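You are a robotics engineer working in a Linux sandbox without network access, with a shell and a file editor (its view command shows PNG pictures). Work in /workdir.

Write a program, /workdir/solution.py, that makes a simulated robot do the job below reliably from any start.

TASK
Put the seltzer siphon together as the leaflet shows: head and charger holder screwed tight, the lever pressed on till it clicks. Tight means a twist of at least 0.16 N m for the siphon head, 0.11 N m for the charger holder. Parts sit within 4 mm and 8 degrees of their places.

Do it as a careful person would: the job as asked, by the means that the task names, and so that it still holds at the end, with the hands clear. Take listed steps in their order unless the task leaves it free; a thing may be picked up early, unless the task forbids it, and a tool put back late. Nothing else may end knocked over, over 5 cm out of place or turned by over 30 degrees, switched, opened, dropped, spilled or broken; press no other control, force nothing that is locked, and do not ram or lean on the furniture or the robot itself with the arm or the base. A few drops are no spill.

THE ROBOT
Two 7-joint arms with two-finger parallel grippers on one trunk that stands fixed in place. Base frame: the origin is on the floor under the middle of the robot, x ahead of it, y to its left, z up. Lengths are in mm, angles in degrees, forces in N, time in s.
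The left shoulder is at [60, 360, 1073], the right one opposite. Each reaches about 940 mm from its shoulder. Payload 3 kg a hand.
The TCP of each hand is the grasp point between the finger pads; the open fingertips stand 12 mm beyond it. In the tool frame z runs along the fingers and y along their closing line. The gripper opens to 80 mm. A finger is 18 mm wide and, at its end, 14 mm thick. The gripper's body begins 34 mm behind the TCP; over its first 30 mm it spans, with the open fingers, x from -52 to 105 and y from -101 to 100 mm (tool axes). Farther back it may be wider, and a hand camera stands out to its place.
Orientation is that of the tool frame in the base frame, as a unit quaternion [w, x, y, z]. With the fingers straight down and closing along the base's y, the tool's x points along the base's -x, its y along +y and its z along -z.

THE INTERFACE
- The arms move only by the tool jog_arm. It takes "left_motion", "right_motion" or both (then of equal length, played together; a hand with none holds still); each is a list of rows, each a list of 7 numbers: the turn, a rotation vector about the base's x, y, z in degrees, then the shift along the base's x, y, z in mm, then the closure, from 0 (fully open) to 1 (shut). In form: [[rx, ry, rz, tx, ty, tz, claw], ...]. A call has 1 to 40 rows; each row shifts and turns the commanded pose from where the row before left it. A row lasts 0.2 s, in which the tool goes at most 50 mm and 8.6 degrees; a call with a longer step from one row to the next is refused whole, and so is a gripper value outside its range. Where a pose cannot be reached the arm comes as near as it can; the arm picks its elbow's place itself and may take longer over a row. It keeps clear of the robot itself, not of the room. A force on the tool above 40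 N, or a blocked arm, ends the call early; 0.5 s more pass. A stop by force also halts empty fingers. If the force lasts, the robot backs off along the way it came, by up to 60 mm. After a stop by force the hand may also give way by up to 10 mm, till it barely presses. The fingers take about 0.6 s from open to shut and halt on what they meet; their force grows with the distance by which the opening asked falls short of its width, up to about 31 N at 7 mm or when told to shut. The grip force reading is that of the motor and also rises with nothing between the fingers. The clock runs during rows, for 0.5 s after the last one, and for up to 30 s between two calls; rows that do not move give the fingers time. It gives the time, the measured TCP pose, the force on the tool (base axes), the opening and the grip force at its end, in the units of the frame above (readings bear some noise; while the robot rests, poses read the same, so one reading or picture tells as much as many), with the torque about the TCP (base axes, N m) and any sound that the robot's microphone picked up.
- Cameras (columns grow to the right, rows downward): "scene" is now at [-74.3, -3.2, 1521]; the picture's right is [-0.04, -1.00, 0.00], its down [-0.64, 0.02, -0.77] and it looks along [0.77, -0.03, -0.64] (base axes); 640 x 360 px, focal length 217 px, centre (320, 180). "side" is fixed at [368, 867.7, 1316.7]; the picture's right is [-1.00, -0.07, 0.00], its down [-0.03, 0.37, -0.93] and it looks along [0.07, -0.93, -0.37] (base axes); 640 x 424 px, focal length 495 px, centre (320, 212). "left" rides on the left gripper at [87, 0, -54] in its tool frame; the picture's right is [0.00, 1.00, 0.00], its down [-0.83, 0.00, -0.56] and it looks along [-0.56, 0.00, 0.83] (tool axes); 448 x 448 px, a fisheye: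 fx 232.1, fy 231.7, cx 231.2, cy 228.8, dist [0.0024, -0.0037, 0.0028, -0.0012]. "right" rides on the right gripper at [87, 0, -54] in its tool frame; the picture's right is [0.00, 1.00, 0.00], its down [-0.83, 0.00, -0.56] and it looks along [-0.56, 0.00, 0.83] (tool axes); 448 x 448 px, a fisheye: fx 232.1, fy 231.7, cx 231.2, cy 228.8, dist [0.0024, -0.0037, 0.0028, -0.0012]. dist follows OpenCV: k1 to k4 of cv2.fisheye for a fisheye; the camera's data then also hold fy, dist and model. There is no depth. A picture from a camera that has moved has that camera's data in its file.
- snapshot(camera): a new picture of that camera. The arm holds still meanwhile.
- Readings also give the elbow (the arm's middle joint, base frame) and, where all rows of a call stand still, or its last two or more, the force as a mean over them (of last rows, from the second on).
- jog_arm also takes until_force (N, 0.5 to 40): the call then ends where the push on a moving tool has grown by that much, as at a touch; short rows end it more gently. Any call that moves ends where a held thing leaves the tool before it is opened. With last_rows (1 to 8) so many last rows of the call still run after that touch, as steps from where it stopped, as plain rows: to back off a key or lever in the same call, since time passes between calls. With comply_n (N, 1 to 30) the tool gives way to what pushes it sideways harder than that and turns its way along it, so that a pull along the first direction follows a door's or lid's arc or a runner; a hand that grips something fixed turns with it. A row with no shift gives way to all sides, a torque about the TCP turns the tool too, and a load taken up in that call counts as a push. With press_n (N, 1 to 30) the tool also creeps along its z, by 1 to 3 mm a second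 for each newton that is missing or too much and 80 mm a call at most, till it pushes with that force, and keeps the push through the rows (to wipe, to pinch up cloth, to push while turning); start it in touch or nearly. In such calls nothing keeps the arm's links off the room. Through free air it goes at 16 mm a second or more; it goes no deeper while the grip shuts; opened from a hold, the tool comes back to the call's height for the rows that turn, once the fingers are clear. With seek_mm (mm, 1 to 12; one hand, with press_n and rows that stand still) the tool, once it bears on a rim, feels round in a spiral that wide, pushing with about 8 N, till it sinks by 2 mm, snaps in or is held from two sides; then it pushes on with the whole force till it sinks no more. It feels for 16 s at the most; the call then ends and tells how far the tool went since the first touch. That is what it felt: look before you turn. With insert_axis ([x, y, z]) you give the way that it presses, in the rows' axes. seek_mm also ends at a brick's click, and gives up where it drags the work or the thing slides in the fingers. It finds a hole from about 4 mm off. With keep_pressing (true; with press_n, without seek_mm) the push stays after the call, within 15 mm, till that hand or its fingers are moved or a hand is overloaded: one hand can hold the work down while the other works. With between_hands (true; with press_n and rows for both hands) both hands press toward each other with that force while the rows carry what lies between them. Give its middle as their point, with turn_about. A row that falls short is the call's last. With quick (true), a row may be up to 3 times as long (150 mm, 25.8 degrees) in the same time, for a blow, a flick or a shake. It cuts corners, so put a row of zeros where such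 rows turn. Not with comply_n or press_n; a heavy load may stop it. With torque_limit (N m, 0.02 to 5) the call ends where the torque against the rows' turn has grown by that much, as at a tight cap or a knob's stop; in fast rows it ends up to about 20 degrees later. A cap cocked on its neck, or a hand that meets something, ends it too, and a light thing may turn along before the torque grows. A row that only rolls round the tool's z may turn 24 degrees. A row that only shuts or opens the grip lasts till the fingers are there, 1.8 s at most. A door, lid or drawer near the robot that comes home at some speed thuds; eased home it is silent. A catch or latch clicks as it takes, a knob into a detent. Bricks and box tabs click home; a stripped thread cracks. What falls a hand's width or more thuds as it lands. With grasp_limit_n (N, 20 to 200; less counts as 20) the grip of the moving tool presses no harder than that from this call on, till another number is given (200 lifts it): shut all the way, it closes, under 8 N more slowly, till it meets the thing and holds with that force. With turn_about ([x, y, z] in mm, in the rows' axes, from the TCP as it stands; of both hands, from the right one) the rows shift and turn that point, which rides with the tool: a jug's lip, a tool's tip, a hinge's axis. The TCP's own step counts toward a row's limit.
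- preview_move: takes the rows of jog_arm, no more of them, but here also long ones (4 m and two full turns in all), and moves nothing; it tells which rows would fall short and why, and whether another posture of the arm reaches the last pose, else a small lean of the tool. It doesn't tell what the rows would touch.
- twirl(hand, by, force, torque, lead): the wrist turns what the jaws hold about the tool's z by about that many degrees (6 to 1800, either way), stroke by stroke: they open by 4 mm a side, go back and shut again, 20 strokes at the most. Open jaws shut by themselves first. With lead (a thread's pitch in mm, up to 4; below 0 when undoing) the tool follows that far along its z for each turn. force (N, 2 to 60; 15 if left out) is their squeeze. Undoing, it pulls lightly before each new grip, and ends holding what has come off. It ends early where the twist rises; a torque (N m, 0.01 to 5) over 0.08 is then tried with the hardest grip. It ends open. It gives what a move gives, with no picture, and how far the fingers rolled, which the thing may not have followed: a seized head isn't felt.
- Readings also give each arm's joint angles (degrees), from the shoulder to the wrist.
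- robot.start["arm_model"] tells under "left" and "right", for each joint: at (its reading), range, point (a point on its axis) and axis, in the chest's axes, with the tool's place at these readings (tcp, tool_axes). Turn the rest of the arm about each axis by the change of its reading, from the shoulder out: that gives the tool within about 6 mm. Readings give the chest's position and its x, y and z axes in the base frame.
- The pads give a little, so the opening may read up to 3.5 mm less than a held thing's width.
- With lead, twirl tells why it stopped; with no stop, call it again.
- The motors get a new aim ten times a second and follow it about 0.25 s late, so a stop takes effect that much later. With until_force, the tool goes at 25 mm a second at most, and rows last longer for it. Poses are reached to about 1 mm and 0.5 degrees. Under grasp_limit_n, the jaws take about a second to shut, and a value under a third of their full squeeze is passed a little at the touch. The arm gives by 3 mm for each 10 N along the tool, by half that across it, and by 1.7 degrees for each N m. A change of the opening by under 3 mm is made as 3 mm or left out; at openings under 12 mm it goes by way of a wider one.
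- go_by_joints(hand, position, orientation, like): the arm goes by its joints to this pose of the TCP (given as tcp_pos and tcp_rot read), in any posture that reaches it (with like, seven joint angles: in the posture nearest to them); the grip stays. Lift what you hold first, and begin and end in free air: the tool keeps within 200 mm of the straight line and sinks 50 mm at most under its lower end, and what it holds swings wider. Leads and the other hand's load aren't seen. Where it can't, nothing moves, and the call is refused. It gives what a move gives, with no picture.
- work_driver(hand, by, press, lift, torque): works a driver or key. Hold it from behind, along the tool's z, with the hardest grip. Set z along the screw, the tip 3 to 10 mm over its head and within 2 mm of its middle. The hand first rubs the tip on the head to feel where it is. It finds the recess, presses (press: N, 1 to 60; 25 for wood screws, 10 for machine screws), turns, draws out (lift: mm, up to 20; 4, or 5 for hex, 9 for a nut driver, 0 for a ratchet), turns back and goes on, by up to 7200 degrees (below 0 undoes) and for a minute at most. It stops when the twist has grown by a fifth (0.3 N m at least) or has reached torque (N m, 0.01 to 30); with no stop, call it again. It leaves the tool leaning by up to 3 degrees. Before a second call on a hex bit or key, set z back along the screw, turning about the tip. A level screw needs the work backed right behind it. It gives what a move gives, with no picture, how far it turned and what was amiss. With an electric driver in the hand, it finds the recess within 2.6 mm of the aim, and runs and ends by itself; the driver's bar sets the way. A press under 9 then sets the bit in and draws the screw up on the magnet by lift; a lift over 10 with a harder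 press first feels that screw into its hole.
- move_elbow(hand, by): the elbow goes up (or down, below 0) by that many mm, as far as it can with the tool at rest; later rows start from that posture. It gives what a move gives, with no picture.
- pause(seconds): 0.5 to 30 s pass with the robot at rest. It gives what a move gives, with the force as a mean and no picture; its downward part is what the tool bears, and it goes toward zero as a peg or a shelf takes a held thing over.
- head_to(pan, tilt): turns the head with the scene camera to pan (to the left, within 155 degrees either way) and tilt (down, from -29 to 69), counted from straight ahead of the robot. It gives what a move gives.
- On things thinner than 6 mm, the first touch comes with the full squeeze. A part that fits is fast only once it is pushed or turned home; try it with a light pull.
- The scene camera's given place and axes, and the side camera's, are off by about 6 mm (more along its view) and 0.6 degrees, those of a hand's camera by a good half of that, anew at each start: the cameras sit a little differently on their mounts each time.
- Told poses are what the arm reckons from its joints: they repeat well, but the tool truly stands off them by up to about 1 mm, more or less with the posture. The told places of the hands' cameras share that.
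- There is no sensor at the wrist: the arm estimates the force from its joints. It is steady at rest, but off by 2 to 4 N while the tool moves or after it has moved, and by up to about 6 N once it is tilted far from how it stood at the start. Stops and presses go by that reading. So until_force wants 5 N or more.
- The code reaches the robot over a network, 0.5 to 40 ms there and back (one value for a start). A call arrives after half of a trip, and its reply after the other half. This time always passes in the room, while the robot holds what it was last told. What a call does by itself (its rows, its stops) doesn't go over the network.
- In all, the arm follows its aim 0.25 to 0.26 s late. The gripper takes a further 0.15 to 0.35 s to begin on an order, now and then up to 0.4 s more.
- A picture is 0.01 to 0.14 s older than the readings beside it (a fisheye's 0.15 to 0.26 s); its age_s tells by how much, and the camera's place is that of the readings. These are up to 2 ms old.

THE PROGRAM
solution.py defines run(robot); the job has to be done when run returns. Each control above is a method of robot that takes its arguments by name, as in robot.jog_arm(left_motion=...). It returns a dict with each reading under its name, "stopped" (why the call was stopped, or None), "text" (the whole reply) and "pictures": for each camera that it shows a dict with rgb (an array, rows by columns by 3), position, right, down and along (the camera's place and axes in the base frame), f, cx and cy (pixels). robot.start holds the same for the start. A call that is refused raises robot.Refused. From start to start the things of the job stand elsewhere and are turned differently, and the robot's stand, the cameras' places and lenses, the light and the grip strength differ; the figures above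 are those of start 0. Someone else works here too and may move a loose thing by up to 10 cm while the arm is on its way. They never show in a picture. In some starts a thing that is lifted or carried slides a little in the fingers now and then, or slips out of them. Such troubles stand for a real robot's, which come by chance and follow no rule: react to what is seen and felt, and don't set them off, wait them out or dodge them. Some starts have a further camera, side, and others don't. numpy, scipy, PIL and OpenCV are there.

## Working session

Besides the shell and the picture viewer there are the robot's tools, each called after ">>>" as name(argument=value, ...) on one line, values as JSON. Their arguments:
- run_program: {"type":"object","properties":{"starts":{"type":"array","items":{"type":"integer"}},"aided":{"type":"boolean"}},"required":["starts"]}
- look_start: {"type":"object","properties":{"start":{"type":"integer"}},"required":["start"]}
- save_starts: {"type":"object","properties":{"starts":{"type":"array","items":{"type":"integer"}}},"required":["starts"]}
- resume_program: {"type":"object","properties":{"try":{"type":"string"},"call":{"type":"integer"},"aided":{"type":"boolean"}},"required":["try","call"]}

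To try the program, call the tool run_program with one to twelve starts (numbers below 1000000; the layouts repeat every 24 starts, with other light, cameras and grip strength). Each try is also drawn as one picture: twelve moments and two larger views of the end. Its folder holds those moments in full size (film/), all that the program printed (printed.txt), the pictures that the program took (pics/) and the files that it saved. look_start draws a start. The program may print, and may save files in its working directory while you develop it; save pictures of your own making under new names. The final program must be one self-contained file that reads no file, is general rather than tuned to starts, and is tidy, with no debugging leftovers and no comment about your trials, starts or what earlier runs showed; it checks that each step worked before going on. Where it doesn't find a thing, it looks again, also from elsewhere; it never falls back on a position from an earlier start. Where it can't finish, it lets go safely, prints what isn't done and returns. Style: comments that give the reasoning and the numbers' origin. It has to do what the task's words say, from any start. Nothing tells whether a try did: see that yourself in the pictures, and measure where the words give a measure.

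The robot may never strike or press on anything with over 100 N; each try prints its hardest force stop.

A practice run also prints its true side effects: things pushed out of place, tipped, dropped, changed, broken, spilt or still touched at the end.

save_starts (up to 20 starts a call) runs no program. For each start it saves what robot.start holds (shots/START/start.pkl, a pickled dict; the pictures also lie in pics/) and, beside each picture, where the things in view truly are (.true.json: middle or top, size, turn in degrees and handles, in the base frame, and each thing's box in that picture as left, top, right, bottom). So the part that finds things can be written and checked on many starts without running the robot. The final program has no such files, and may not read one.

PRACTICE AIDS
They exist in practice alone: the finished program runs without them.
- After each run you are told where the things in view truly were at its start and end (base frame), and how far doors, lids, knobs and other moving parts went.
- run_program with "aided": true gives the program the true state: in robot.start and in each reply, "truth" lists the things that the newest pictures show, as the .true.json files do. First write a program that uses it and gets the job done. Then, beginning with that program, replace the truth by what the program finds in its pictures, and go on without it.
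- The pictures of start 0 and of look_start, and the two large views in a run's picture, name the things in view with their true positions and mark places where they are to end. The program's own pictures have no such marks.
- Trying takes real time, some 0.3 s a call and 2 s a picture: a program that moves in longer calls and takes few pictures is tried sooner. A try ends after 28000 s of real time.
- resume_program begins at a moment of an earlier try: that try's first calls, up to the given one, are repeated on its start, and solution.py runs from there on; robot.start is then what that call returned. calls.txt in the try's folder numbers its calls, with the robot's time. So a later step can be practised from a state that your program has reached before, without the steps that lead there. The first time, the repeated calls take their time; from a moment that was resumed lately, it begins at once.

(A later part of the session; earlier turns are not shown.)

```bash
cd /workdir && cat src/d_find.py src/f_bench.py
```

```text
# ---------------------------------------------------------------------------- finding things

STEP = 4.0
BENCH_X, BENCH_Y = np.arange(450, 1040, STEP), np.arange(-760, 560, STEP)


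def bench_plane(height):
    return np.stack(np.broadcast_arrays(BENCH_X[:, None], BENCH_Y, height), -1)


def resting(name, *turns):
    """The poses in which a part, turned in these ways, rests on the bench at the origin."""
    return [shift(z=TABLE - carried(way, SHAPES[name].points)[:, 2].min()) @ way for way in turns]


# What gives each thing away: its stuff, and the middle and radius of the patch made of it.
SIGNS = {"bottle": (BLUE, (0, 0, 80), 31), "rack": (WOOD, (0, 0, 30), 40),
         "seal": (RED, (0, 0, 3), 15), "head": (BRASS, (0, SOCKET, 36), 11),
         "holder": (BLACK, (0, 0, 28), 18), "charger": (BRASS, (0, 0, 42), 9),
         "lever": (BLACK, (-18, 0, 6), 12), "sleeve": (WHITE, (0, 0, 40), 14),
         "tube": (GREY, (0, 0, 162), 12)}
UPRIGHT, LYING = np.eye(4), turn(y=90)
SEAL_ON_PEG = shift(z=20)
IN_RACK = {"tube": [shift(z=6)], "sleeve": [shift(-55, 0, 20), shift(55, 0, 20)]}
RESTS = {name: resting(name, UPRIGHT) for name in SIGNS}
RESTS["holder"] = resting("holder", LYING, UPRIGHT)
RESTS["seal"] = [shift(z=TABLE) @ SEAL_ON_PEG]


def laid_on_plane(pictures, images, height):
    """The pictures' images on a level plane: NaN where it is out of sight or seen too flatly."""
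    plane = bench_plane(height)
    return np.array([np.where(unit(picture.camera[:3, 3] - plane)[..., 2] > 0.42,
                              read_at(image, picture.project(plane), np.nan), np.nan)
                     for picture, image in zip(pictures, images)])


def patches(picture, stuff, others):
    """An image of where the stuff may be: NaN where known things are in the way."""
    like = likeness(picture.tones, stuff)
    if stuff in (BLACK, WHITE):
        # These count where they stand out from what is around, which shadows don't.
        light = cv2.GaussianBlur(picture.tones[..., 0], (0, 0), 1) + 0.02
        around = cv2.morphologyEx(light, cv2.MORPH_CLOSE if stuff == BLACK else cv2.MORPH_OPEN,
                                  cv2.getStructuringElement(cv2.MORPH_ELLIPSE, (35, 35)))
        like = like * ramp(abs(np.log(light / around)), 0.2, 0.45)
    return np.where(picture.clear(others) > 0, like, np.nan).astype(np.float32)


def suspects(pictures, images, height, radius):
    """Points at this height where the images agree on a patch of about this radius, best first."""
    layers = laid_on_plane(pictures, images, height)
    like = (np.nansum(layers, 0) / (np.isfinite(layers).sum(0) + 0.5)) ** 2
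    size = radius / STEP
    patch = ndimage.gaussian_filter(like, 0.6 * size) - ndimage.gaussian_filter(like, 2 * size)
    peaks = (patch == ndimage.maximum_filter(patch, int(2 * size) + 3)) & (patch > 0.03)
    for cell in map(tuple, np.argwhere(peaks)[np.argsort(-patch[peaks])]):
        blobs = ndimage.label(patch > 0.5 * patch[cell])[0]
        if np.ptp(np.argwhere(blobs == blobs[cell]), axis=0).max() < 7 * size:  # not a long rim
            yield bench_plane(height)[cell]


def best_views(pictures, body, others, count):
    """The pictures that show the body largest and least hidden."""
    def merit(picture):
        points = carried(picture.pose_of(body), body.shape.points[:30])
        seen = picture.shows(points, [*picture.grippers, *others]).mean()
        return seen ** 2 / length(points[0] - picture.camera[:3, 3])

    merits = [merit(picture) for picture in pictures]
    return [pictures[n] for n in np.argsort(merits)[::-1][:count] if merits[n] > 0.3 * max(merits)]


def is_round(name, pose):
    """Whether turning the part about the vertical changes nothing."""
    return name not in ("head", "lever", "rack") and abs(pose[2, 2]) > 0.95


def guesses(name, pictures, others, rests):
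    """Rough poses for a part: each suspect patch with the turn that suits the edges best."""
    stuff, sign, radius = SIGNS[name]
    images = [patches(picture, stuff, others) for picture in pictures]
    places = [[point for point in suspects(pictures, images, carried(rest, sign)[2], radius)
               if not any(other.covers(point) for other in others)] for rest in rests]
    for rank, (rest, points) in itertools.product(range(6), zip(rests, places)):
        for point in points[rank:rank + 1]:
            pivot, tries = shift(*point), []
            centred = shift(*-carried(rest, sign)) @ rest
            views = best_views(pictures, Body(SHAPES[name], pivot @ centred), others, 2)
            slack = 0.3 * np.ptp(carried(rest, SHAPES[name].points)[:, 0]) + 3
            for yaw in [0] if is_round(name, rest) else range(0, 360, 20):
                body = Body(SHAPES[name], pivot @ turn(z=yaw) @ centred)
                play = Play([body], [slack, 8, 0, 0, 0, 11], pivot @ turn(z=yaw))
                tries.append((search(views, lambda _, body=body: [body], play, count=int(30 * slack)),
                              body.pose))
            # The ends of a long part look much alike, so the runners-up get their chance.
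            yield [pose for _, pose in sorted(tries, key=lambda each: -each[0])[:4]]


def settled(name, pose, pictures, others, slack=3.0):
    """The part fitted to the pictures near a pose, and how well they bear it out (0 to 1)."""
    body = Body(SHAPES[name], pose)
    views = best_views(pictures, body, others, 4)
    spread = np.array([1, 1, 0, 0, 0, 0 if is_round(name, pose) else 1.5])
    search(views, lambda _: [body], Play([body], slack * spread, shift(*body.middle)), others)
    fit(views, [body], [Play([body], 2 * spread, shift(*body.middle))], others, (3, 2))
    return body, agreement(views, body, others)


def find(name, pictures, others, rests):
    """The part, if the pictures show it anywhere on the bench."""
    best, most = None, FOUND
    for poses in guesses(name, pictures, others, rests):
        for pose in poses:
            body, score = settled(name, pose, pictures, others)
            if score > most:
                best, most = body, score
        if most > SURE:
            break
    return best


def front_edge(pictures):
    """The x at which the bench begins: the strongest line across its plane, near the robot."""
    layers = laid_on_plane(pictures, [picture.tones[..., 0] for picture in pictures], TABLE)
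    steps = np.clip(layers[:, 2:] - layers[:, :-2], -0.2, 0.2)[:, BENCH_X[1:-1] < 680]
    lines = np.nansum(steps, (0, 2)) / (np.isfinite(steps).sum((0, 2)) + 200)
    return BENCH_X[1 + abs(lines).argmax()]


def strangers(pictures, known, edge):
    """Points that fill whatever else stands on the bench, and some of the air around it.

    A point is taken where nearly all pictures show an edge or a colour, as bare bench doesn't.
    """
    images = []
    for picture in pictures:
        busy = length(np.concatenate(picture.slope(0.7), -1)) > 0.16
        busy |= likeness(cv2.GaussianBlur(picture.tones, (0, 0), 1), GREY) < 0.7
        busy = cv2.dilate(busy.astype(np.float32), np.ones((3, 3)))
        images.append(np.where(picture.clear(known) > 0, busy, np.float32(np.nan)))
    heights, taken = TABLE + np.arange(4, 100, 6), []
    for height in heights:
        layers = laid_on_plane(pictures, images, height)
        taken.append(np.nansum(layers, 0) > np.maximum(0.9 * np.isfinite(layers).sum(0), 1.5))
    lumps = ndimage.label(np.array(taken) & (BENCH_X[:, None] > edge + 30), np.ones((3, 3, 3)))[0]
    real = (lumps > 0) & (np.bincount(lumps.ravel()) > 40)[lumps]  # smaller lumps are chance
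    points = np.array([bench_plane(height) for height in heights])[real]
    return np.unique(np.round(points / 8), axis=0) * 8


# ---------------------------------------------------------------------------- knowing the bench

# Where each hand looks from (x, y) and the yaws of its pictures. Several yaws at one place
# tell how the camera sits on the hand.
STATIONS = {"left": [((690, 150), (75, 0, -100)), ((730, 0), (-160,))],
            "right": [((690, -330), (-75, 0, 100)), ((740, -170), (160,))]}
LOOKOUT = 1050.0  # the fingers then pass 45 mm over the finished siphon
LANDMARKS = ("bottle", "rack", "seal")  # plain to find even with a camera that is off
LOOSE = ("tube", "sleeve", "head", "holder", "charger", "lever")  # each masks the later ones


class Bench(Rig):
    """Finds the things and keeps track of them."""

    def __init__(self, robot):
        super().__init__(robot)
        self.built, self.edge, self.calibrated = ["bottle"], None, False

    @property
    def siphon(self):
        return [self.things[name] for name in self.built if name in self.things]

    def tour(self, aside):
        """Pictures of the whole bench by the empty hands, a list for each station."""
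        stations = []
        for hand in HANDS:
            if not self.held(hand):
                self.park(OTHER[hand])
                self.grip(hand, 80)
                for point, yaws in STATIONS[hand]:
                    stations.append([])
                    for yaw in yaws:
                        self.travel(hand, tool_pose((*np.add(point, aside), LOOKOUT), yaw), rest=2)
                        stations[-1] += self.look(hand)
                self.park(hand)
        return stations

    def survey(self, wanted):
        """Finds all things anew. While a wanted one is missing it looks again from elsewhere."""
        for aside in ((0, 0), (-80, -130), (-40, 130)):
            stations = self.tour(aside)
            pictures = sum(stations, [])
            if not self.calibrated:
                self.mounts_by_fingers(pictures)
            missing = [name for name in LANDMARKS if not self.spot(name, pictures)]
            self.adjust(stations, LANDMARKS)
            missing += [name for name in LOOSE if not self.spot(name, pictures)]
            self.calibrated = True
            self.edge = front_edge(pictures)
            self.strangers = strangers(pictures, self.standing(), self.edge)
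            if not set(missing) & {"bottle", *wanted}:
                break
        return missing

    def mounts_by_fingers(self, pictures):
        """A camera may sit 9 mm off its told place; the hand's own fingers show by how much."""
        for hand, mount in self.mounts.items():
            own = [picture for picture in pictures if picture.hand == hand]
            search(own, lambda picture: picture.fingers[picture.hand],
                   Play([mount], [10, 10, 8, 0, 0, 0], mount.pose), count=2000)
            fit(own, [], [Play([mount], [3, 3, 3, 0.1, 0.1, 0.1])])

    def adjust(self, stations, names):
        """Fits these things to all pictures at once, and at first the cameras' mounts too."""
        bodies = [self.things[name] for name in names if self.things.get(name) in self.standing()
                  and name not in self.built[1:]]
        plays = [Play(self.siphon if body in self.siphon else [body], [3, 3, 0, 0, 0, 2])
                 for body in bodies]
        plays += [Play([picture.tools[picture.hand] for picture in station],
                       [0.5, 0.5, 0.5, 0.05, 0.05, 0.05]) for station in stations]
        if not self.calibrated:
            plays += [Play([mount], [3, 3, 3, 0.4, 0.4, 0.4]) for mount in self.mounts.values()]
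        fit(sum(stations, []), bodies, plays, self.standing())

    def spot(self, name, pictures):
        """Finds a thing where it was, in the rack, or else anywhere. Tells whether it did."""
        old = self.things.get(name)
        if name in self.built[1:] or old is not None and old.hand:
            return True
        with_it = {"bottle": self.built, "rack": IN_RACK, "seal": ["peg"]}.get(name, ())
        others = self.standing(old, *map(self.things.get, with_it))
        poses = [] if old is None else [old.pose]
        if "rack" in self.things:
            poses += [self.things["rack"].pose @ place for place in IN_RACK.get(name, ())]
        body, score = max((settled(name, pose, pictures, others) for pose in poses),
                          key=lambda each: each[1], default=(None, 0))
        if score < FOUND:
            body = find(name, pictures, others, RESTS[name])
        if name == "bottle" and old is not None:
            if body is not None:
                self.siphon_moved(body.pose[:3, 3] - old.pose[:3, 3], pictures)
        elif body is None:
            self.things.pop(name, None)
        else:
            self.things[name] = body
            if name == "seal" and abs(body.pose[2, 3] - TABLE - SEAL_ON_PEG[2, 3]) < 2:
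                self.things["peg"] = Body(SHAPES["peg"], body.pose @ inverse(SEAL_ON_PEG))
        return body is not None

    def siphon_moved(self, by, pictures):
        """The bottle is round, so only a head on it can tell whether it has been turned too."""
        for body in self.siphon:
            body.pose = shift(*by) @ body.pose
        if "head" in self.built:
            head, others = self.things["head"], self.standing(self.things["head"])
            best = max((settled("head", head.pose @ turn(z=yaw), pictures, others, 6)
                        for yaw in range(0, 360, 15)), key=lambda each: each[1])[0]
            yaw = turn_between(head.pose, best.pose)[2]
            Play(self.siphon, [0, 0, 0, 0, 0, 1]).set(yaw)

    def confirm(self, name, hand):
        """Fits a thing to a close picture by this hand, which makes up for that arm's own error."""
        old = self.things[name]
        group = self.siphon if name in self.built else [old]
        body, score = settled(name, old.pose, self.look(hand), self.standing(old))
        if score < STILL_THERE:
            raise Trouble(f"the {name} isn't where it was")
        change = body.pose @ inverse(old.pose)
        for each in group:
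            each.pose = change @ each.pose

    def watch(self, hand, point):
        """Brings this hand's camera to see the point from the side, across the other's view.

        From 260 mm the two grippers can't meet, whichever way they are turned.
        """
        theirs = self.pose(OTHER[hand])
        across = heading(point - (theirs @ self.mounts[OTHER[hand]].pose)[:3, 3])
        tools, costs = [], []
        for yaw, away, up, tilt in itertools.product(
                -SIDE[hand] * np.arange(-20, 150, 20), (260, 330), (50, 110, 170), (25, 45)):
            eye = point + carried(turn(z=yaw), (-away, 0, up))
            tools.append(tool_pose(eye, yaw, tilt) @ shift(*-self.mounts[hand].pose[:3, 3]))
            hidden = PALM.hides(carried(inverse(theirs), [point + 20 * UP]),
                                carried(inverse(theirs), eye))[0]
            # Edges show best against the bench; the room behind may be as dark as a part.
            behind = point + (point - eye) * (point[2] - TABLE) / up
            on_bench = self.edge + 30 < behind[0] < 1000 and abs(behind[1]) < 600
            costs.append(away / 50 + up / 300 + 3 * math.cos(math.radians(yaw - across)) ** 2
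                         + 3 * hidden - 1.2 * on_bench)
        self.closure[hand] = 0.0
        self.travel(hand, tools[np.argmin(costs + self.rate(hand, tools, 80))], rest=2)

    def sight(self, hand, body=None):
        """Fits the siphon, and a part that the hand holds over it, to a picture by each hand.

        The result is true for the working arm: the watching one is taken to be the one that
        is off. Returns the pictures.
        """
        pictures = self.look(hand, OTHER[hand])
        siphon, others = self.siphon, list(self.things.values())
        watcher = Play([pictures[1].tools[OTHER[hand]]], [1.5, 1.5, 1.5, 0.2, 0.2, 0.2])
        search(pictures, lambda _: siphon, Play(siphon, [4, 4, 0, 0, 0, 0]), others)
        fit(pictures, siphon, [Play(siphon, [3, 3, 0, 0, 0, 3]), watcher], others, (4, 2, 2))
        if agreement(pictures, self.things["bottle"], others) < FOUND:
            raise Trouble("the bottle isn't where it was")
        if body is not None and self.follow_slide(pictures, body) < STILL_THERE:
            raise Trouble("the part can't be made out in the fingers")
        return pictures

    def follow_slide(self, pictures, body):
        """Fits a part in the hand to the pictures, and returns their agreement.

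        Between the pads a part can slide and swing, but not shift from one to the other.
        """
        others, best, most = self.standing(), body.pose, 0.0
        pivot = turn(y=math.degrees(math.atan2(body.pose[0, 2], body.pose[2, 2])))
        for slack, swing in ((0, 0), (1, 0), (1, 9), (1, -9), (1, 20), (1, -20)):
            trial = Body(body.shape, turn(y=swing) @ body.pose, body.hand)
            search(pictures, lambda _, trial=trial: [trial],
                   Play([trial], slack * np.array([5, 0, 9, 0, 5, 0]), pivot), others, 1 + 1500 * slack)
            fit(pictures, [trial], [Play([trial], [2, 0.3, 2, 0.3, 1.5, 2], pivot)], others, (4, 2, 2))
            score = agreement(pictures, trial, others) - 0.05 * slack  # mostly it hasn't slid
            if score > most:
                best, most = trial.pose, score
            if slack and most > SURE:
                break
        body.pose = best
        return most
```

```bash
cd /workdir && sed -n 1,330p src/g_job.py
```

```text
# ---------------------------------------------------------------------------- handling the parts

class Grip(NamedTuple):
    """A way to take a part. Point and lines are in the part's own frame."""
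    point: tuple  # what comes between the pads
    depth: float  # how far that is beyond the TCP; the pads end at 12
    width: float  # what the opening then reads
    lines: tuple  # the directions in which the jaws may close
    tilts: tuple  # how far the hand may lean, about that direction
    floor: float = -np.inf  # the fingertips stay above this height on the standing part
    spare: float = 22.0  # how much wider the jaws open

    @property
    def opening(self):
        return min(self.width + self.spare, 80)


def level(*yaws):
    return tuple(tuple(turn(z=yaw)[:3, 0]) for yaw in yaws)


AROUND = level(*range(0, 360, 15))
STEEP, LEANING = (0, 12, -12), (0, 12, -12, 24, -24, 35, -35)
SLANTED = LEANING + (45, -45, 55, -55)
# From the side, with 10 mm between camera and bench and between gripper and spout.
HOLD = Grip((0, 0, 99), 6, 61.4, AROUND, (75,))
# The first grip puts a part on. Further ones serve to bring it within better reach.
GRIPS = {
    "bottle": [HOLD, Grip((0, 0, 168), 2, 34.7, AROUND, LEANING)],
    "sleeve": [Grip((0, 0, 57), 3, 31.5, AROUND, SLANTED)],
    "seal": [Grip((0, 0, 2.5), 8, 31.9, AROUND, STEEP)],
    "tube": [Grip((0, 0, 171), 6, 11.2, AROUND, LEANING, 165)],
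    "head": [Grip((0, 0, 32), 3, 45.9, level(43, 137, 223, 317), LEANING)],  # past spout and socket
    "lever": [Grip((0, 0, 9), 6, 18.3, level(90, 270), LEANING),
              Grip((-21.5, 0, 6), 8, 61.5, level(0, 180), LEANING, spare=12)],
    "charger": [Grip((0, 0, 50), 3, 17.4, AROUND, LEANING)],
    "holder": [Grip((0, 0, 37), 3.5, 31.3, AROUND, SLANTED),
               Grip((0, 0, 30), 7, 31.3, AROUND, LEANING, spare=10),
               Grip((0, 0, 28.5), 6, 57, ((0, 0, 1), (0, 0, -1)), LEANING, spare=12)],
}


class Seat(NamedTuple):
    """Where and how a part goes on. Heights are counted from its place in the finished siphon."""
    base: str
    point: tuple  # that place, in the frame of the base
    stops: tuple  # the heights at which it is lined up, each 5 mm before a rim has to pass another
    push: float  # the force (N) with which it is set down
    let_go: float  # it has to get this low before the fingers open
    rest: float = 0.0  # where it then sits: on the start of its thread, if it has one


SEATS = {
    "sleeve": Seat("bottle", (0, 0, 123), (60,), 7, 20),  # the fingertips meet the neck first
    "seal": Seat("bottle", (0, 0, 182), (7,), 7, 5),
    "tube": Seat("seal", (0, 0, -155), (165,), 30, 4),
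    "head": Seat("bottle", (0, 0, 166), (44, 29), 7, 9, 6.4),
    "lever": Seat("head", (0, 0, 54), (15,), 32, 4),
    "charger": Seat("head", (0, SOCKET, 22), (33,), 7, 10),
    "holder": Seat("head", (0, SOCKET, 37), (55, 18), 7, 8, 4.3),
}


class Plan(NamedTuple):
    cost: float = np.inf
    hand: str = None
    grip: Grip = None
    grasp: np.ndarray = None  # the tool's pose in the part's frame
    place: np.ndarray = None


COST = operator.attrgetter("cost")


def slant(tools):
    """The cost of leaning: a hand that points straight down is the most exact."""
    tilt = np.degrees(np.arccos(np.clip(-tools[..., 2, 2], -1, 1)))
    return (tilt / 30) ** 2 + (np.maximum(tilt - 60, 0) / 5) ** 2


def grasps(grip, pose):
    """The tool poses that take a part, which has this pose, with this grip."""
    tools = []
    floor = max(TABLE + 2, pose[2, 3] + grip.floor if lean(pose) < 20 else 0)
    for line, tilt in itertools.product(np.array(grip.lines) @ pose[:3, :3].T, grip.tilts):
        if abs(line[2]) < 0.15:
            tool = tool_pose(carried(pose, grip.point), heading(line) - 90, tilt)
            tool = tool @ shift(z=-grip.depth)
            tips = carried(tool, [(9, 0, 12), (-9, 0, 12)])[:, 2].min()
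            tools.append(shift(z=max(floor - tips, 0)) @ tool)
    return np.reshape(tools, (-1, 4, 4))


def approach(grip, tools):
    """From where the hand comes to a grasp: from above the low things, or from the side."""
    if grip is HOLD:
        return -60 * unit(tools[..., :3, 2] * (1, 1, 0))
    return np.maximum(TABLE + 90 - tools[..., 2, 3:], 45) * UP


def all_round(pose, step=20):
    """The pose, turned to all sides about the vertical through its origin."""
    there = shift(*pose[:3, 3])
    return np.array([there @ turn(z=yaw) @ inverse(there) @ pose for yaw in range(0, 360, step)])


class Handling(Bench):
    """Takes parts up and sets them down."""

    def __init__(self, robot):
        super().__init__(robot)
        # For each hand: the move that gets it clear of what it is at, and how it grips.
        self.retreats, self.grips = dict.fromkeys(HANDS), dict.fromkeys(HANDS)

    def group(self, name):
        return self.siphon if name == "bottle" else [self.things[name]]

    def supports(self, body):
        return [other for other in self.standing(body) if other.covers(body.middle)]

    @contextlib.contextmanager
    def without(self, bodies):
        """For planning with things that will be elsewhere by then."""
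        known = self.things
        self.things = {name: body for name, body in known.items() if body not in bodies}
        yield
        self.things = known

    def picks(self, group, grips):
        """The ways to take the group by its first body, the best one first."""
        pose, picks = group[0].pose, []
        for hand, grip in itertools.product(HANDS, grips):
            tools = grasps(grip, pose)
            costs = slant(tools) + self.rate(hand, tools, grip.opening,
                                             group + self.supports(group[0]), approach(grip, tools))
            picks += [Plan(cost, hand, grip, inverse(pose) @ tool)
                      for cost, tool in zip(costs, tools) if cost < np.inf]
        return sorted(picks, key=COST)

    def plan(self, name, pose, grips, places, lift, aim=(), extra=0.0):
        """The best way to take a part from the pose to one of the places, coming from above."""
        group, best, tried = self.group(name), Plan(), set()
        there = [Body(body.shape, pose @ inverse(group[0].pose) @ body.pose) for body in group]
        with self.without(group):
            for pick in self.picks(there, grips):
                # Where any turn of the place will do, grasps that differ by a turn end alike.
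                kind = (pick.hand, pick.grip, *pick.grasp[2 if len(places) > 1 else 0, :3].round(2))
                if pick.cost < best.cost and kind not in tried and not self.held(pick.hand):
                    tried.add(kind)
                    best = min(best, self.placing(pick, places, lift, aim, extra), key=COST)
        return best

    def placing(self, pick, places, lift, aim=(), extra=0.0):
        """The plan, carried on to the best of the places."""
        tools = places @ pick.grasp
        # With its camera toward its own shoulder the wrist has the most room to turn.
        outward = unit((tools[:, :3, 3] - SHOULDERS[pick.hand]) * (1, 1, 0))
        costs = (extra + slant(tools) + (1 + (tools[:, :3, 0] * outward).sum(1)) / 2
                 + self.rate(pick.hand, tools, pick.grip.opening, aim, lift * UP))
        return pick._replace(cost=pick.cost + costs.min(), place=places[costs.argmin()])

    def close_on(self, name, hand, grip, grasp):
        """Brings the hand to the grasp and shuts it."""
        body = self.things[name]
        aim = [body, *self.supports(body), *(self.siphon if name in self.built else ())]
        self.closure[hand] = 1 - grip.opening / 80
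        back = shift(*approach(grip, body.pose @ grasp))
        self.travel(hand, back @ body.pose @ grasp, aim, rest=2)
        self.confirm(name, hand)
        self.retreats[hand] = back
        self.slide(hand, back @ body.pose @ grasp)
        if self.slide(hand, body.pose @ grasp, 5, until_force=10, rest=1):
            raise Trouble(f"the hand met something on its way to the {name}")
        if name not in self.built:
            self.confirm(name, hand)  # a loose part may be moved up to the last moment
        self.slide(hand, body.pose @ grasp)
        if self.short_of(hand, body.pose @ grasp) > 3:
            raise Trouble(f"the {hand} hand can't get to the {name}")
        self.grip(hand, 0)
        if abs(self.opening(hand) - grip.width) > 2.8:
            raise Trouble(f"the fingers didn't close on the {name} as they should")

    def take(self, name, plan):
        self.close_on(name, plan.hand, plan.grip, plan.grasp)
        change = inverse(self.things[name].pose @ plan.grasp)
        for body in self.group(name):
            body.pose, body.hand = change @ body.pose, plan.hand
        self.grips[plan.hand] = plan.grip

    def has_hold(self, hand):
        return bool(self.held(hand)) and self.opening(hand) > 3

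    def check_hold(self, hand):
        if not self.has_hold(hand):
            raise Trouble("the part has slipped out of the fingers")

    def lift(self, name, plan):
        """Takes the part and lifts it clear of what it stood in or on."""
        body = self.things[name]
        top = cloud(self.supports(body))[:, 2].max(initial=TABLE) if name != "bottle" else TABLE
        height = top - cloud([body])[:, 2].min() + 15
        self.take(name, plan)
        if self.rise(plan.hand, height, 10):
            raise Trouble(f"the {name} didn't come up")
        self.retreats[plan.hand] = None
        self.check_hold(plan.hand)

    def let_go(self, hand):
        """Opens the hand and draws it back. What it had stays where it is."""
        for body in self.held(hand):
            body.pose, body.hand = self.pose(hand) @ body.pose, None
        if self.closure[hand] == 1:
            self.grip(hand, self.opening(hand) + 20)
        self.draw_back(hand)

    def draw_back(self, hand):
        back, self.retreats[hand] = self.retreats[hand], None
        if back is not None and self.slide(hand, back @ self.pose(hand), 12, rest=1):
            raise Trouble(f"the {hand} hand is caught")

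    def sink(self, hand, by, force):
        """Straight down, ever more slowly, till the force is met. Tells whether it was."""
        shares = 1 - np.linspace(1, 0, min(math.ceil(by / 1.5), 40) + 1)[1:] ** 1.5
        return self.jog(hand, [shift(z=-by * share) @ self.pose(hand) for share in shares],
                        until_force=force)

    def set_down(self, name, plan):
        """Sets what the hand has down on the bench."""
        hand, body = plan.hand, self.things[name]
        goal = plan.place @ inverse(body.pose)
        self.travel(hand, shift(z=15) @ goal)
        self.check_hold(hand)
        self.retreats[hand] = shift(*approach(plan.grip, goal))
        if not self.sink(hand, 25, 7):
            raise Trouble(f"the {name} found nothing to stand on")
        self.let_go(hand)
        self.rest_on_bench(name)

    def rest_on_bench(self, name):
        """Takes a thing that was let go to have settled into the nearest of its ways to rest."""
        pose = self.things[name].pose
        rest = max(RESTS[name], key=lambda each: each[2, :3] @ pose[2, :3])
        rest = turn(z=turn_between(rest, pose)[2]) @ rest
        change = shift(*(pose - rest)[:2, 3]) @ rest @ inverse(pose)
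        for body in self.group(name):
            body.pose = change @ body.pose

    def spots(self, name, room):
        """Points of the bench, first the part's own, and their costs.

        The best ones have this much room around them and lie near to both arms.
        """
        points = np.mgrid[self.edge + 60:800:20, -300:301:20, TABLE:TABLE + 1].reshape(3, -1).T
        points = np.vstack([(*self.things[name].pose[:2, 3], TABLE), points])
        # Straight down, a hand gets 770 mm from its shoulder.
        far = np.max([length((points - SHOULDERS[hand])[:, :2]) for hand in HANDS], 0)
        costs = (np.maximum(far - 690, 0) / 30) ** 2 + ramp(points[:, 0] - self.edge, 120, 60)
        for body in self.standing(*self.group(name)):
            apart = cdist(points[:, :2], cloud([body])[:300, :2]).min(1)
            costs += (np.maximum(room - apart, 0) / 35) ** 2
            costs[1:][apart[1:] < 50] = np.inf
        apart = cdist(points[:, :2], self.strangers[:, :2]).min(1, initial=np.inf)
        return points, costs + (np.maximum(80 - apart, 0) / 15) ** 2

    def lay_bys(self, name):
        """Places where a thing may be laid down: those at the best spot, then at two others."""
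        points, costs = (each[1:] for each in self.spots(name, 170))
        for _ in range(3):
            point = points[costs.argmin()]
            costs[length(points - point) < 120] = np.inf
            yield np.concatenate([all_round(shift(*point[:2]), 45)
                                  @ shift(*-carried(rest, SHAPES[name].middle)[:2]) @ rest
                                  for rest in RESTS[name]])

    def detour(self, name, seats, lift):
        """A plan to lay a part where, and turned so that, it can well be taken to be put on."""
        best = Plan()
        for places in self.lay_bys(name):
            onward = [self.plan(name, place, GRIPS[name][:1], seats, lift, self.siphon).cost
                      for place in places]
            best = min(best, self.plan(name, self.things[name].pose, GRIPS[name], places, 15,
                                       extra=np.minimum(onward, 40)), key=COST)
            if best.cost < 20:
                break
        return best

    def holding(self, name):
        """The start of a plan for a thing that a hand has already."""
        body = self.things[name]
        return Plan(0, body.hand, self.grips[body.hand], inverse(body.pose))

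    def put_aside(self, name):
        plan = min((self.placing(self.holding(name), places, 15) for places in self.lay_bys(name)),
                   key=COST)
        if plan.cost == np.inf:
            raise Trouble(f"there is no room to lay the {name} down")
        self.set_down(name, plan)


# ---------------------------------------------------------------------------- the job

THREAD = 720.0  # both threads take two turns
TIGHT = 0.26  # N m: the larger of the twists asked for, and 0.1 for the reading's error
PECKS = ((0, 0), (1.3, 0), (-0.7, 1.1), (-0.7, -1.1))  # the fits leave about 1 mm of play


class Job(Handling):
    def __init__(self, robot):
        super().__init__(robot)
        self.turned = {"head": 0.0, "holder": 0.0}
        self.stand = None  # where the bottle was last known to have room

    def holds(self, pose):
        """The ways to hold the bottle from the side if it has this pose, the best one first."""
        with self.without(self.siphon):
            return self.picks([Body(SHAPES["bottle"], pose)], [HOLD])

    def blocking(self, name, points):
        """What it costs to take a part while the siphon stands at each of the points."""
        radius = 60 if SEATS[name].base == "head" else 31  # with the spout, or the bottle alone
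        least = np.full(len(points), 30.0)
        with self.without(self.siphon):
            picks = self.picks([self.things[name]], GRIPS[name])
        for hand, grip in {(pick.hand, pick.grip) for pick in picks}:
            own = [pick for pick in picks if (pick.hand, pick.grip) == (hand, grip)]
            tools = self.things[name].pose @ np.array([pick.grasp for pick in own])
            arm = self.arms[hand]
            for pick, balls in zip(own, arm.balls(arm.reach(tools)[0], tools, grip.opening)):
                balls = balls[balls[:, 2] - balls[:, 3] < TABLE + 260]
```

```bash
cd /workdir && sed -n 331,646p src/g_job.py; cat dev/wrap.py
```

```text
                room = (cdist(points[:, :2], balls[:, :2]) - balls[:, 3]).min(1) - radius
                least = np.minimum(least, pick.cost + crowding(room) + 2 * (grip != GRIPS[name][0]))
        return least

    def make_room(self, name):
        """Moves the bottle, if need be, to where both hands can work on it and round it."""
        bottle = self.things[name]
        points, costs = self.spots(name, 100)
        costs += sum(self.blocking(part, points) for part in SEATS
                     if self.things.get(part) in self.standing(*self.siphon))
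        costs[1:] += 3 + length(points[1:] - points[0]) / 200
        chosen = np.argsort(costs)[:12]
        places = np.array([shift(*points[n] - points[0]) @ bottle.pose for n in chosen])
        costs = costs[chosen] + [min(map(COST, self.holds(place)), default=np.inf) / 2
                                 for place in places]
        if chosen[costs.argmin()] != 0:
            grips = GRIPS[name][:2 if len(self.built) == 1 else 1]  # the neck is free only at first
            places = np.concatenate([all_round(place, 45) for place in places])
            plan = self.plan(name, bottle.pose, grips, places, 15, extra=np.repeat(costs, 8))
            if plan.cost == np.inf:
                raise Trouble("the bottle can't be brought to a free place")
            self.lift(name, plan)
            self.set_down(name, plan)
            self.confirm(name, plan.hand)
            self.park(plan.hand)
        self.stand = bottle.middle

    def seat(self, name, pose=None):
        """The part's place on the siphon. All but the lever keep the turn that they come with."""
        place = self.things[SEATS[name].base].pose @ shift(*SEATS[name].point)
        if name == "lever" or pose is None:
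            return place
        return shift(*place[:3, 3]) @ turn(z=heading(pose[:3, 0]))

    def fetch(self, name):
        """Gets the part into a hand and over its seat. Returns that hand."""
        body, lift = self.things[name], SEATS[name].stops[0] + 20
        seats = all_round(self.seat(name), 360 if name == "lever" else 20)
        if body.hand:
            plan = self.placing(self.holding(name), seats, lift, self.siphon)
        else:
            plan = self.plan(name, body.pose, GRIPS[name][:1], seats, lift, self.siphon)
            detour = self.detour(name, seats, lift) if plan.cost > 12 else plan
            if detour.cost + 3 < plan.cost:
                self.lift(name, detour)
                self.set_down(name, detour)
                self.park(detour.hand)
                plan = self.plan(name, body.pose, GRIPS[name][:1], seats, lift, self.siphon)
        if plan.cost == np.inf:
            raise Trouble(f"no hand can put the {name} on")
        if not body.hand:
            self.lift(name, plan)
        self.travel(plan.hand, shift(z=lift) @ plan.place @ plan.grasp)
        self.check_hold(plan.hand)
        return plan.hand

    def height(self, name):
        """How far the part is above its seat."""
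        body = self.things[name]
        pose = self.pose(body.hand) @ body.pose if body.hand else body.pose
        return pose[2, 3] - self.seat(name)[2, 3]

    def line_up(self, name, hand, within, aside=(0, 0)):
        """Looks and corrects till the part hangs straight over its seat."""
        body = self.things[name]
        for looks in range(5):
            self.check_hold(hand)
            self.sight(hand, body)
            pose = self.pose(hand) @ body.pose
            goal = shift(*aside, self.height(name)) @ self.seat(name, pose)
            if self.slide(hand, goal @ inverse(body.pose), 5, 2):
                break
            if length(goal[:3, 3] - pose[:3, 3]) < within + 0.3 * looks:
                return
        raise Trouble(f"the {name} can't be lined up")

    def insert(self, name, hand, aside):
        """Lines the part up and lowers it. Tells whether it got down to its seat."""
        seat = SEATS[name]
        for stop in seat.stops:
            self.line_up(name, hand, 5)
            by = stop - self.height(name)
            if abs(by) > 1 and self.rise(hand, by, 4, until_force=8, rest=2):
                return False
        self.line_up(name, hand, 1, aside)
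        # The arm gives by 0.6 mm for each newton, so it aims that much lower.
        self.sink(hand, self.height(name) + 0.6 * seat.push + 3, seat.push)
        return self.height(name) < seat.let_go

    def bring(self, name):
        """Takes the part to its seat and lets go of it. Returns the hand, which is above it."""
        hand, body = self.fetch(name), self.things[name]
        self.watch(OTHER[hand], self.seat(name)[:3, 3] + SEATS[name].stops[0] * UP)
        above, self.heard = self.pose(hand), ""
        for aside in PECKS:
            try:
                if self.insert(name, hand, aside):
                    break
            finally:
                self.retreats[hand] = shift(z=(above - self.pose(hand))[2, 3])
            self.draw_back(hand)
        else:
            raise Trouble(f"the {name} doesn't go down to its seat")
        self.retreats[hand] = shift(z=45)
        self.let_go(hand)
        body.pose = shift(z=SEATS[name].rest) @ self.seat(name, body.pose)
        return hand

    def press_lever(self, hand):
        """Presses on the hub with shut fingertips, for a catch too stiff for the pads' hold."""
        lever = self.things["lever"]
        tools = all_round(tool_pose(carried(lever.pose, (0, 0, lever.shape.high[2] + 12 + 12))))
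        self.closure[hand] = 1.0
        self.travel(hand, tools[length(turn_between(self.pose(hand), tools)).argmin()],
                    [lever, *self.siphon], rest=2)
        self.retreats[hand] = shift(z=35)
        self.sink(hand, 12 + 0.6 * 34 + 3, 34)
        self.draw_back(hand)
        self.grip(hand, 80)

    def sits(self, name, pictures, height=0.0):
        """Whether the pictures show the part on its seat, at this height."""
        body, others, point = self.things[name], self.standing(), GRIPS[name][0].point
        search(pictures, lambda _: [body], Play([body], [2, 2, 4, 0, 0, 0]), others)
        fit(pictures, [body], [Play([body], [2, 2, 2, 1, 1, 3], shift(*carried(body.pose, point)))],
            others, (3, 2))
        due = shift(z=height) @ self.seat(name, body.pose)
        off = carried(body.pose, point) - carried(due, point)
        if (agreement(pictures, body, others) < STILL_THERE or length(off) > 3.6
                or length(turn_between(due, body.pose)) > 7):
            return False
        # A fit holds a part more exactly than a picture tells. Only the seal lies loose.
        body.pose = shift(*off[:2]) @ due if name == "seal" else due
        return True

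    def view(self, name):
        """Pictures of the part's seat from two sides."""
        for hand in HANDS:
            self.watch(hand, carried(self.seat(name), GRIPS[name][0].point))
        return self.sight("left")

    def put(self, name):
        body, rest = self.things[name], SEATS[name].rest
        there = not body.hand and length((body.pose - self.seat(name))[:3, 3]) < rest + 6
        if not (there and self.sits(name, self.view(name), rest)):
            self.park_both()
            hand = self.bring(name)
            if name == "lever" and not self.clicked:
                self.press_lever(hand)
            if not self.sits(name, self.sight(hand), rest):
                raise Trouble(f"the {name} doesn't sit in its place")
        if name == "lever" and not self.clicked:
            raise Trouble("the lever didn't click")
        self.built.append(name)
        for hidden in {"head": ("sleeve", "seal", "tube"), "holder": ("charger",)}.get(name, ()):
            del self.things[hidden]

    @property
    def clicked(self):
        return "snap" in self.heard or "click" in self.heard

    def screw(self, name):
        """One hand holds the bottle and the other turns the part, stroke by stroke."""
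        grip = GRIPS[name][0]._replace(tilts=(0,))
        if name == "holder":  # the fingers go round above the lever
            grip = grip._replace(point=(0, 0, 47))
        hold = min((plan._replace(cost=plan.cost + self.elbow_room(name, grip, plan))
                    for plan in self.holds(self.things["bottle"].pose)), key=COST, default=Plan())
        if hold.cost == np.inf:
            raise Trouble("the bottle can't be held where it stands")
        self.close_on("bottle", hold.hand, HOLD, hold.grasp)
        if not any(self.stroke(name, OTHER[hold.hand], grip) for _ in range(7)):
            raise Trouble(f"the {name} doesn't get tight")
        self.park(OTHER[hold.hand])
        self.let_go(hold.hand)

    def stroke_poses(self, name, hand, grip):
        """The tool's poses along the clockwise stroke that suits the wrist's span best."""
        pose = self.things[name].pose
        tools = grasps(grip, pose)
        middle = heading(pose[:3, 3] - SHOULDERS[hand]) - 45 * SIDE[hand]
        first = tools[abs(spots_of(tools, hand)[:, 3] - middle - 95).argmin()]
        return np.array([first @ turn(z=by) for by in np.linspace(0, 190, 7)])

    def elbow_room(self, name, grip, hold):
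        """The cost of turning the part beside an arm that holds the bottle in this way."""
        arm, tool = self.arms[hold.hand], self.things["bottle"].pose @ hold.grasp
        theirs = arm.balls(arm.reach(tool[None])[0][0], tool, HOLD.width)
        arm = self.arms[OTHER[hold.hand]]
        tools = self.stroke_poses(name, arm.hand, grip)
        joints, strain = arm.reach(tools)
        return (strain + jostling(arm.balls(joints, tools, grip.opening), theirs)).max()

    def twist(self, hand):
        """The twist between the two hands, counted against clockwise turning."""
        return (self.now[hand + "_moment"][2] - self.now[OTHER[hand] + "_moment"][2]) / 2

    def roll(self, name, hand, by, step, **options):
        """Turns the gripped part clockwise, by step a row. Returns why it stopped."""
        before, body = self.pose(hand), self.things[name]
        stopped = self.slide(hand, before @ turn(z=by), swing=step, **options)
        done = -turn_between(before, self.pose(hand))[2]
        self.turned[name] += done
        lead = min(done / THREAD * SEATS[name].rest, self.height(name))
        body.pose = body.pose @ turn(z=-done) @ shift(z=-lead)
        return stopped

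    def stroke(self, name, hand, grip):
        """Grips the part, turns it by 190 degrees at most and lets go. Tells whether it's tight."""
        first = self.stroke_poses(name, hand, grip)[0]
        self.close_on(name, hand, grip, inverse(self.things[name].pose) @ first)
        idle = borne = self.twist(hand)
        for _ in range(2):
            # The stop comes 0.25 s late, so the end of the thread is met slowly.
            step = 6 if self.turned[name] + 95 < THREAD - 45 else 2.4
            if self.roll(name, hand, 95, step, press_n=4, torque_limit=0.42):
                for _ in range(6):  # a stop takes the load off, and may be the reading's noise
                    self.roll(name, hand, 1.5, 1, rest=2)
                    borne = self.twist(hand)
                    if borne - idle > TIGHT + 0.1:
                        break
                break
        if borne == idle:
            self.rise(hand, 2)  # takes the push off, or the hand would drop as it opens
        self.grip(hand, grip.opening)
        # The reading's error depends on the posture, so the twist is what goes on letting go.
        tight = min(borne - idle, borne - self.twist(hand)) > TIGHT
        self.draw_back(hand)
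        return tight

    def check(self, name):
        """Looks the siphon over from two sides: nothing may stand proud or askew."""
        pictures = self.view(name)
        for part in self.built[1:]:
            if part in self.things and not self.sits(part, pictures):
                raise Trouble(f"the {part} doesn't sit in its place")

    def free_hands(self, name):
        """Draws both hands back, the upper one first. One that carries a part keeps it."""
        for hand in sorted(HANDS, key=lambda each: -self.pose(each)[2, 3]):
            load = [each for each in ("bottle", name) if self.things.get(each) in self.held(hand)]
            if self.has_hold(hand):
                self.draw_back(hand)
                if "bottle" in load:
                    self.put_aside("bottle")
            else:
                self.retreats[hand] = (shift(*approach(self.grips[hand], self.pose(hand)))
                                       if load and self.retreats[hand] is None
                                       else self.retreats[hand])
                self.let_go(hand)
                if "bottle" in load:
                    self.rest_on_bench("bottle")
                elif load:
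                    del self.things[name]
        self.park_both()

    def recover(self, name):
        """Gets the hands clear and looks at the bench anew."""
        self.free_hands(name)
        missing = self.survey([name] if self.calibrated else LANDMARKS + LOOSE)
        if "bottle" in missing:
            raise Trouble("the bottle is nowhere to be seen")
        if name in missing:
            # From above, a part that has fallen into its seat is hard to tell.
            self.things[name] = Body(SHAPES[name], shift(z=SEATS[name].rest) @ self.seat(name))
            if not self.sits(name, self.view(name), SEATS[name].rest):
                del self.things[name]
                raise Trouble(f"the {name} is nowhere to be seen")
        if self.stand is not None and length(self.things["bottle"].middle - self.stand) > 15:
            self.make_room("bottle")

    def attempt(self, step, name):
        """Tries a step up to five times, with a new look after each trouble."""
        for tries in range(5):
            try:
                if tries or name not in self.things:
                    self.recover(name)
                self.park_both()
                step(self, name)
                return True
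            except (Trouble, self.robot.Refused) as trouble:
                print(f"{name}: {trouble}")
        return False

    def leave(self, name):
        """Lays down what a hand still has and takes both hands away."""
        try:
            self.free_hands(name)
            if name in self.things and self.things[name].hand:
                self.put_aside(name)
                self.park_both()
        except (Trouble, self.robot.Refused) as trouble:
            print(f"The hands aren't clear: {trouble}")


STEPS = {
    "stand the body in the clear": (Job.make_room, "bottle"),
    "put the sleeve in": (Job.put, "sleeve"),
    "lay the seal on": (Job.put, "seal"),
    "push the riser tube in": (Job.put, "tube"),
    "set the head on": (Job.put, "head"),
    "screw the head tight": (Job.screw, "head"),
    "press the lever on": (Job.put, "lever"),
    "put the charger in": (Job.put, "charger"),
    "set the holder on": (Job.put, "holder"),
    "screw the holder tight": (Job.screw, "holder"),
    "see that all sits in its place": (Job.check, "lever"),
}


def run(robot):
    job, to_do = Job(robot), list(STEPS)
    while to_do and job.attempt(*STEPS[to_do[0]]):
        to_do.pop(0)
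    job.leave(STEPS[to_do[0]][1] if to_do else "bottle")
    print("Not done: " + "; ".join(to_do) if to_do else "The siphon is put together.")


# ======================= development logging (not part of the final program)
import pickle, sys, time, traceback
np.set_printoptions(precision=1, suppress=True, linewidth=200)
_NAMES = {'siphon body': 'bottle', 'neck sleeve': 'sleeve', 'red seal': 'seal', 'riser tube': 'tube', 'siphon head': 'head', 'siphon lever': 'lever', 'soda charger': 'charger', 'charger holder': 'holder'}
_S = {'n': 0, 'truth': {}, 'job': None, 'calls': 0, 'scores': [], 'log': None}
def _log(*a):
    if _S['log'] is None: _S['log'] = open('log.txt', 'w')
    j = _S['job']
    print('c%d t%.0f' % (_S['calls'], j.now['time'] if j else 0), *a, file=_S['log'], flush=True)
class _Robot:
    def __init__(s, r): s.r = r; s.start = r.start; s.Refused = r.Refused
    def __getattr__(s, k):
        def call(**kw):
            if _S['calls'] > 900: raise RuntimeError('dev cap')
            r = getattr(s.r, k)(**kw); _S['calls'] += 1
            if 'time' in r: print(_S['calls'], k, *['%s %s' % (n, r[n]) for n in r if n[:4] in ('left', 'righ', 'time', 'hear')], file=_S.setdefault('reads', open('reads.txt', 'a')), flush=True)
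            t = r.get('truth') or []
            if k == 'snapshot':
                for x in (t.get('things', []) if isinstance(t, dict) else t):
                    if x['name'] in _NAMES: _S['truth'][_NAMES[x['name']]] = x
            if r.get('stopped') or r.get('heard') or 'short' in r.get('text', ''):
                h = 'left' if 'left_motion' in kw else 'right'
                _log('   !', h[0], str(r.get('stopped'))[:110], r.get('heard') or '', 'F', r.get(h + '_contact_force'), [l[:150] for l in r['text'].split('\n') if 'short' in l] or '')
            return r
        return call
def _err(job, name):
    t = _S['truth'].get(name); b = job.things.get(name)
    if b is None: return name + ' unknown'
    pose = job.pose(b.hand) @ b.pose if b.hand else b.pose
    if not t: return '%s@%s' % (name, pose[:3, 3])
    c = {'head': (19, 14, 32.3), 'lever': (-21.5, 0, 8.5)}.get(name, (0, 0, b.shape.middle[2]))
    s = '%s err%s' % (name, carried(pose, c) - t['centre'])
    if name in ('head', 'lever'): s += ' dyaw %.1f' % wrapped(heading(pose[:3, 0]) - t['yaw'])
    if t['tilt'] or lean(pose) > .7: s += ' lean %.1f/%s' % (lean(pose), t['tilt'])
    return s
def _patch(cls, k, after):
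    f = getattr(cls, k)
    def g(self, *a, **kw):
        _S['job'] = self; _S['scores'] = []; r = None
        try:
            r = f(self, *a, **kw); return r
        finally: after(self, r, *a, **kw)
    setattr(cls, k, g)
_agreement = agreement; _LENIENT = False
def agreement(*a, **k):
    v = _agreement(*a, **k); _S['scores'].append(round(float(v), 2))
    if _LENIENT and a[0] and {sys._getframe(1).f_code.co_name, sys._getframe(2).f_code.co_name} & {'confirm', 'sight', 'inspect'}:
        t = _S['truth'].get(next(k for k in SHAPES if SHAPES[k] is a[1].shape))
        if t and length(carried(a[0][0].pose_of(a[1]), a[1].shape.middle) - t['centre']) < 7: return 1.0
    return v
_look0 = Rig.look
def _look(self, *hands):
    _S['truth'] = {}
    P = _look0(self, *hands); _S['n'] += 1
    pickle.dump({'pics': [(p.hand, p.data) for p in P], 'tools': {h: b.pose for h, b in P[0].tools.items()}, 'open': {h: self.opening(h) for h in HANDS},
                 'mounts': {h: m.pose for h, m in self.mounts.items()}, 'things': {k: (b.pose, b.hand) for k, b in self.things.items()}, 'built': list(self.built),
                 'truth': dict(_S['truth']), 'by': sys._getframe(1).f_code.co_name, 'strangers': self.strangers.astype(np.int16), 'edge': self.edge}, open('k%03d.pkl' % _S['n'], 'wb'))
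    return P
Rig.look = _look
def _name(job, body): return next(k for k, b in job.things.items() if b is body)
def _six(T): return np.r_[T[:3, 3], turn_between(np.eye(4), T)]
_patch(Bench, 'survey', lambda s, r, *a: _log('survey k%d missing' % _S['n'], r, 'edge', s.edge, 'strangers', len(s.strangers), '; '.join(_err(s, k) for k in s.things)))
_patch(Bench, 'confirm', lambda s, r, n, h, *a, **k: _log(' confirm k%d' % _S['n'], h[0], _err(s, n), _S['scores']))
_patch(Bench, 'sight', lambda s, r, h, b=None: _log(' sight k%d' % _S['n'], _err(s, 'head' if 'head' in s.built else 'bottle'), '|', (_err(s, _name(s, b)) + ' slid %s' % _six(_S['grasp'] @ b.pose) if 'grasp' in _S else '') if b else '', _S['scores']))
_fit = fit
def fit(pictures, bodies, *a, **k):
    _fit(pictures, bodies, *a, **k)
    if bodies: _S['fitted'] = bodies[0].pose
_patch(Job, 'sits', lambda s, r, n, *a: _log(' inspect', _err(s, n), r, 'off', carried(_S['fitted'], GRIPS[n][0].point) - carried(s.seat(n), GRIPS[n][0].point), 'turn %.1f' % length(turn_between(_S['fitted'], s.seat(n, _S['fitted']))), _S['scores']))
def _took(s, r, n, p):
    _S['grasp'] = p.grasp; _log('take', n, p.hand, 'cost %.1f' % p.cost, 'at', spots_of(s.pose(p.hand), p.hand)[0], 'op', s.opening(p.hand), s.now[p.hand + '_grip_force'])
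_patch(Handling, 'take', _took)
_patch(Handling, 'sink', lambda s, r, h, *a, **k: _log(' sank', [round(s.height(k), 1) for k in SEATS if k in s.things and s.things[k].hand == h and SEATS[k].base in s.built], 'at', spots_of(s.pose(h), h)[0], 'op', s.opening(h)))
_patch(Job, 'stroke', lambda s, r, n, h, g: _log(' stroke', n, 'turned %.0f' % s.turned[n], 'tight', r, 'z %.1f' % s.pose(h)[2, 3], _S.pop('tw', '')))
_patch(Job, 'twist', lambda s, r, h: _S.setdefault('tw', []).append(round(r, 2)))
_run = run
def print(*a, file=None, _p=print, **k):
    _p(*a, file=file, **k)
    if file is None: _log('PRINT', *a)
def run(robot):
    t = time.time()
    try: _run(_Robot(robot))
    except Exception: print(traceback.format_exc()[-900:])
    _log('final', {k: (t['centre'], t['yaw'], t['tilt']) for k, t in _S['truth'].items()})
    _log('end; real %.0f cpu %.0f' % (time.time() - t, time.process_time()))
```

```bash
cd /workdir && ls; ls -d tries/* runs/* 2>/dev/null | tail -12; cat dev/sum.py
```

```text
dev
pics
runs
shots
solution.py
src
start0
runs/026_start1
runs/026_start12
runs/027_start12
runs/028_start12
runs/029_start0
runs/029_start2
runs/029_start3
runs/029_start4
runs/029_start5
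runs/029_start6
runs/029_start7
runs/029_start8
# compact digest of runs: sum.py 029 [starts]
import sys,glob,re,numpy as np
for d in sorted(glob.glob('/workdir/runs/%s_start*'%sys.argv[1]),key=lambda s:int(s.split('start')[1])):
    if sys.argv[2:] and d.split('start')[1] not in sys.argv[2:]: continue
    L=open(d+'/log.txt').read().split('\n'); out=[]; cur=''
    for l in L:
        w=l.split()
        if len(w)<3: continue
        sc=re.findall(r'\[([\d., ]+)\]$',l); sc=[float(x) for x in sc[0].split(',')] if sc and w[2] in('confirm','sight','inspect') else []
        if w[2]=='take': cur=w[3]; out.append('|'+cur[:3]+':'+w[4][0])
        if w[2]=='PRINT' and 'together' not in l: out.append('<%s %s>'%(w[0],' '.join(w[4:])))
        if w[2]=='survey' and '[]' not in l[:50]: out.append('MISSING'+l.split('missing')[1].split('edge')[0])
        if w[2]=='confirm' and sc and sc[0]<.55: out.append('conf(%s %s %.2f)'%(w[3],w[5][:6],sc[0]))
        if w[2]=='sight' and sc and sc[0]<.6: out.append('bot(%s %.2f)'%(w[3],sc[0]))
        if w[2]=='sight' and sc[1:] and max(sc[1:])<.55: out.append('held(%s %.2f)'%(w[3],max(sc[1:])))
        if 'slid' in l:
            v=np.array(re.findall(r'slid \[([^\]]*)\]',l)[0].split(),float)
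            if abs(v).max()>3.5 and not any(o.startswith('slid') for o in out[-2:]): out.append('slid(%s %s)'%(w[3],' '.join('%.0f'%x for x in v)))
        if w[2]=='sank':
            h=re.findall(r'sank \[(?:np.float64\()?([-\d.]+)',l); out.append('v'+(h[0] if h and float(h[0])>-50 else ''))
        if w[2]=='inspect':
            v=np.array(re.findall(r'off \[([^\]]*)\]',l)[0].split(),float); t=float(re.findall(r'turn ([\d.]+)',l)[0])
            if 'False' in l or np.hypot(*v[:2])>2.2 or v[2]<-2 or t>3.5 or sc[0]<.55: out.append('insp(%s %s t%.0f %.2f)'%(w[3][:3],v,t,sc[0]))
        if w[2]=='stroke' and (',' in l and l.count(',')>1 or 'True' in l): out.append('%s%s'%(w[5],l[l.rindex('['):].replace(' ','')))
        if w[2]=='!' and 'as much as was asked' not in l and 'torque grew' not in l and 'snap' not in l: out.append('!%s(%s)'%(w[0],' '.join(w[3:])[:170]))
        if w[2]=='end;': out.append(' '.join([w[1]]+w[3:]))
    print(d.split('_')[-1],*out)
```

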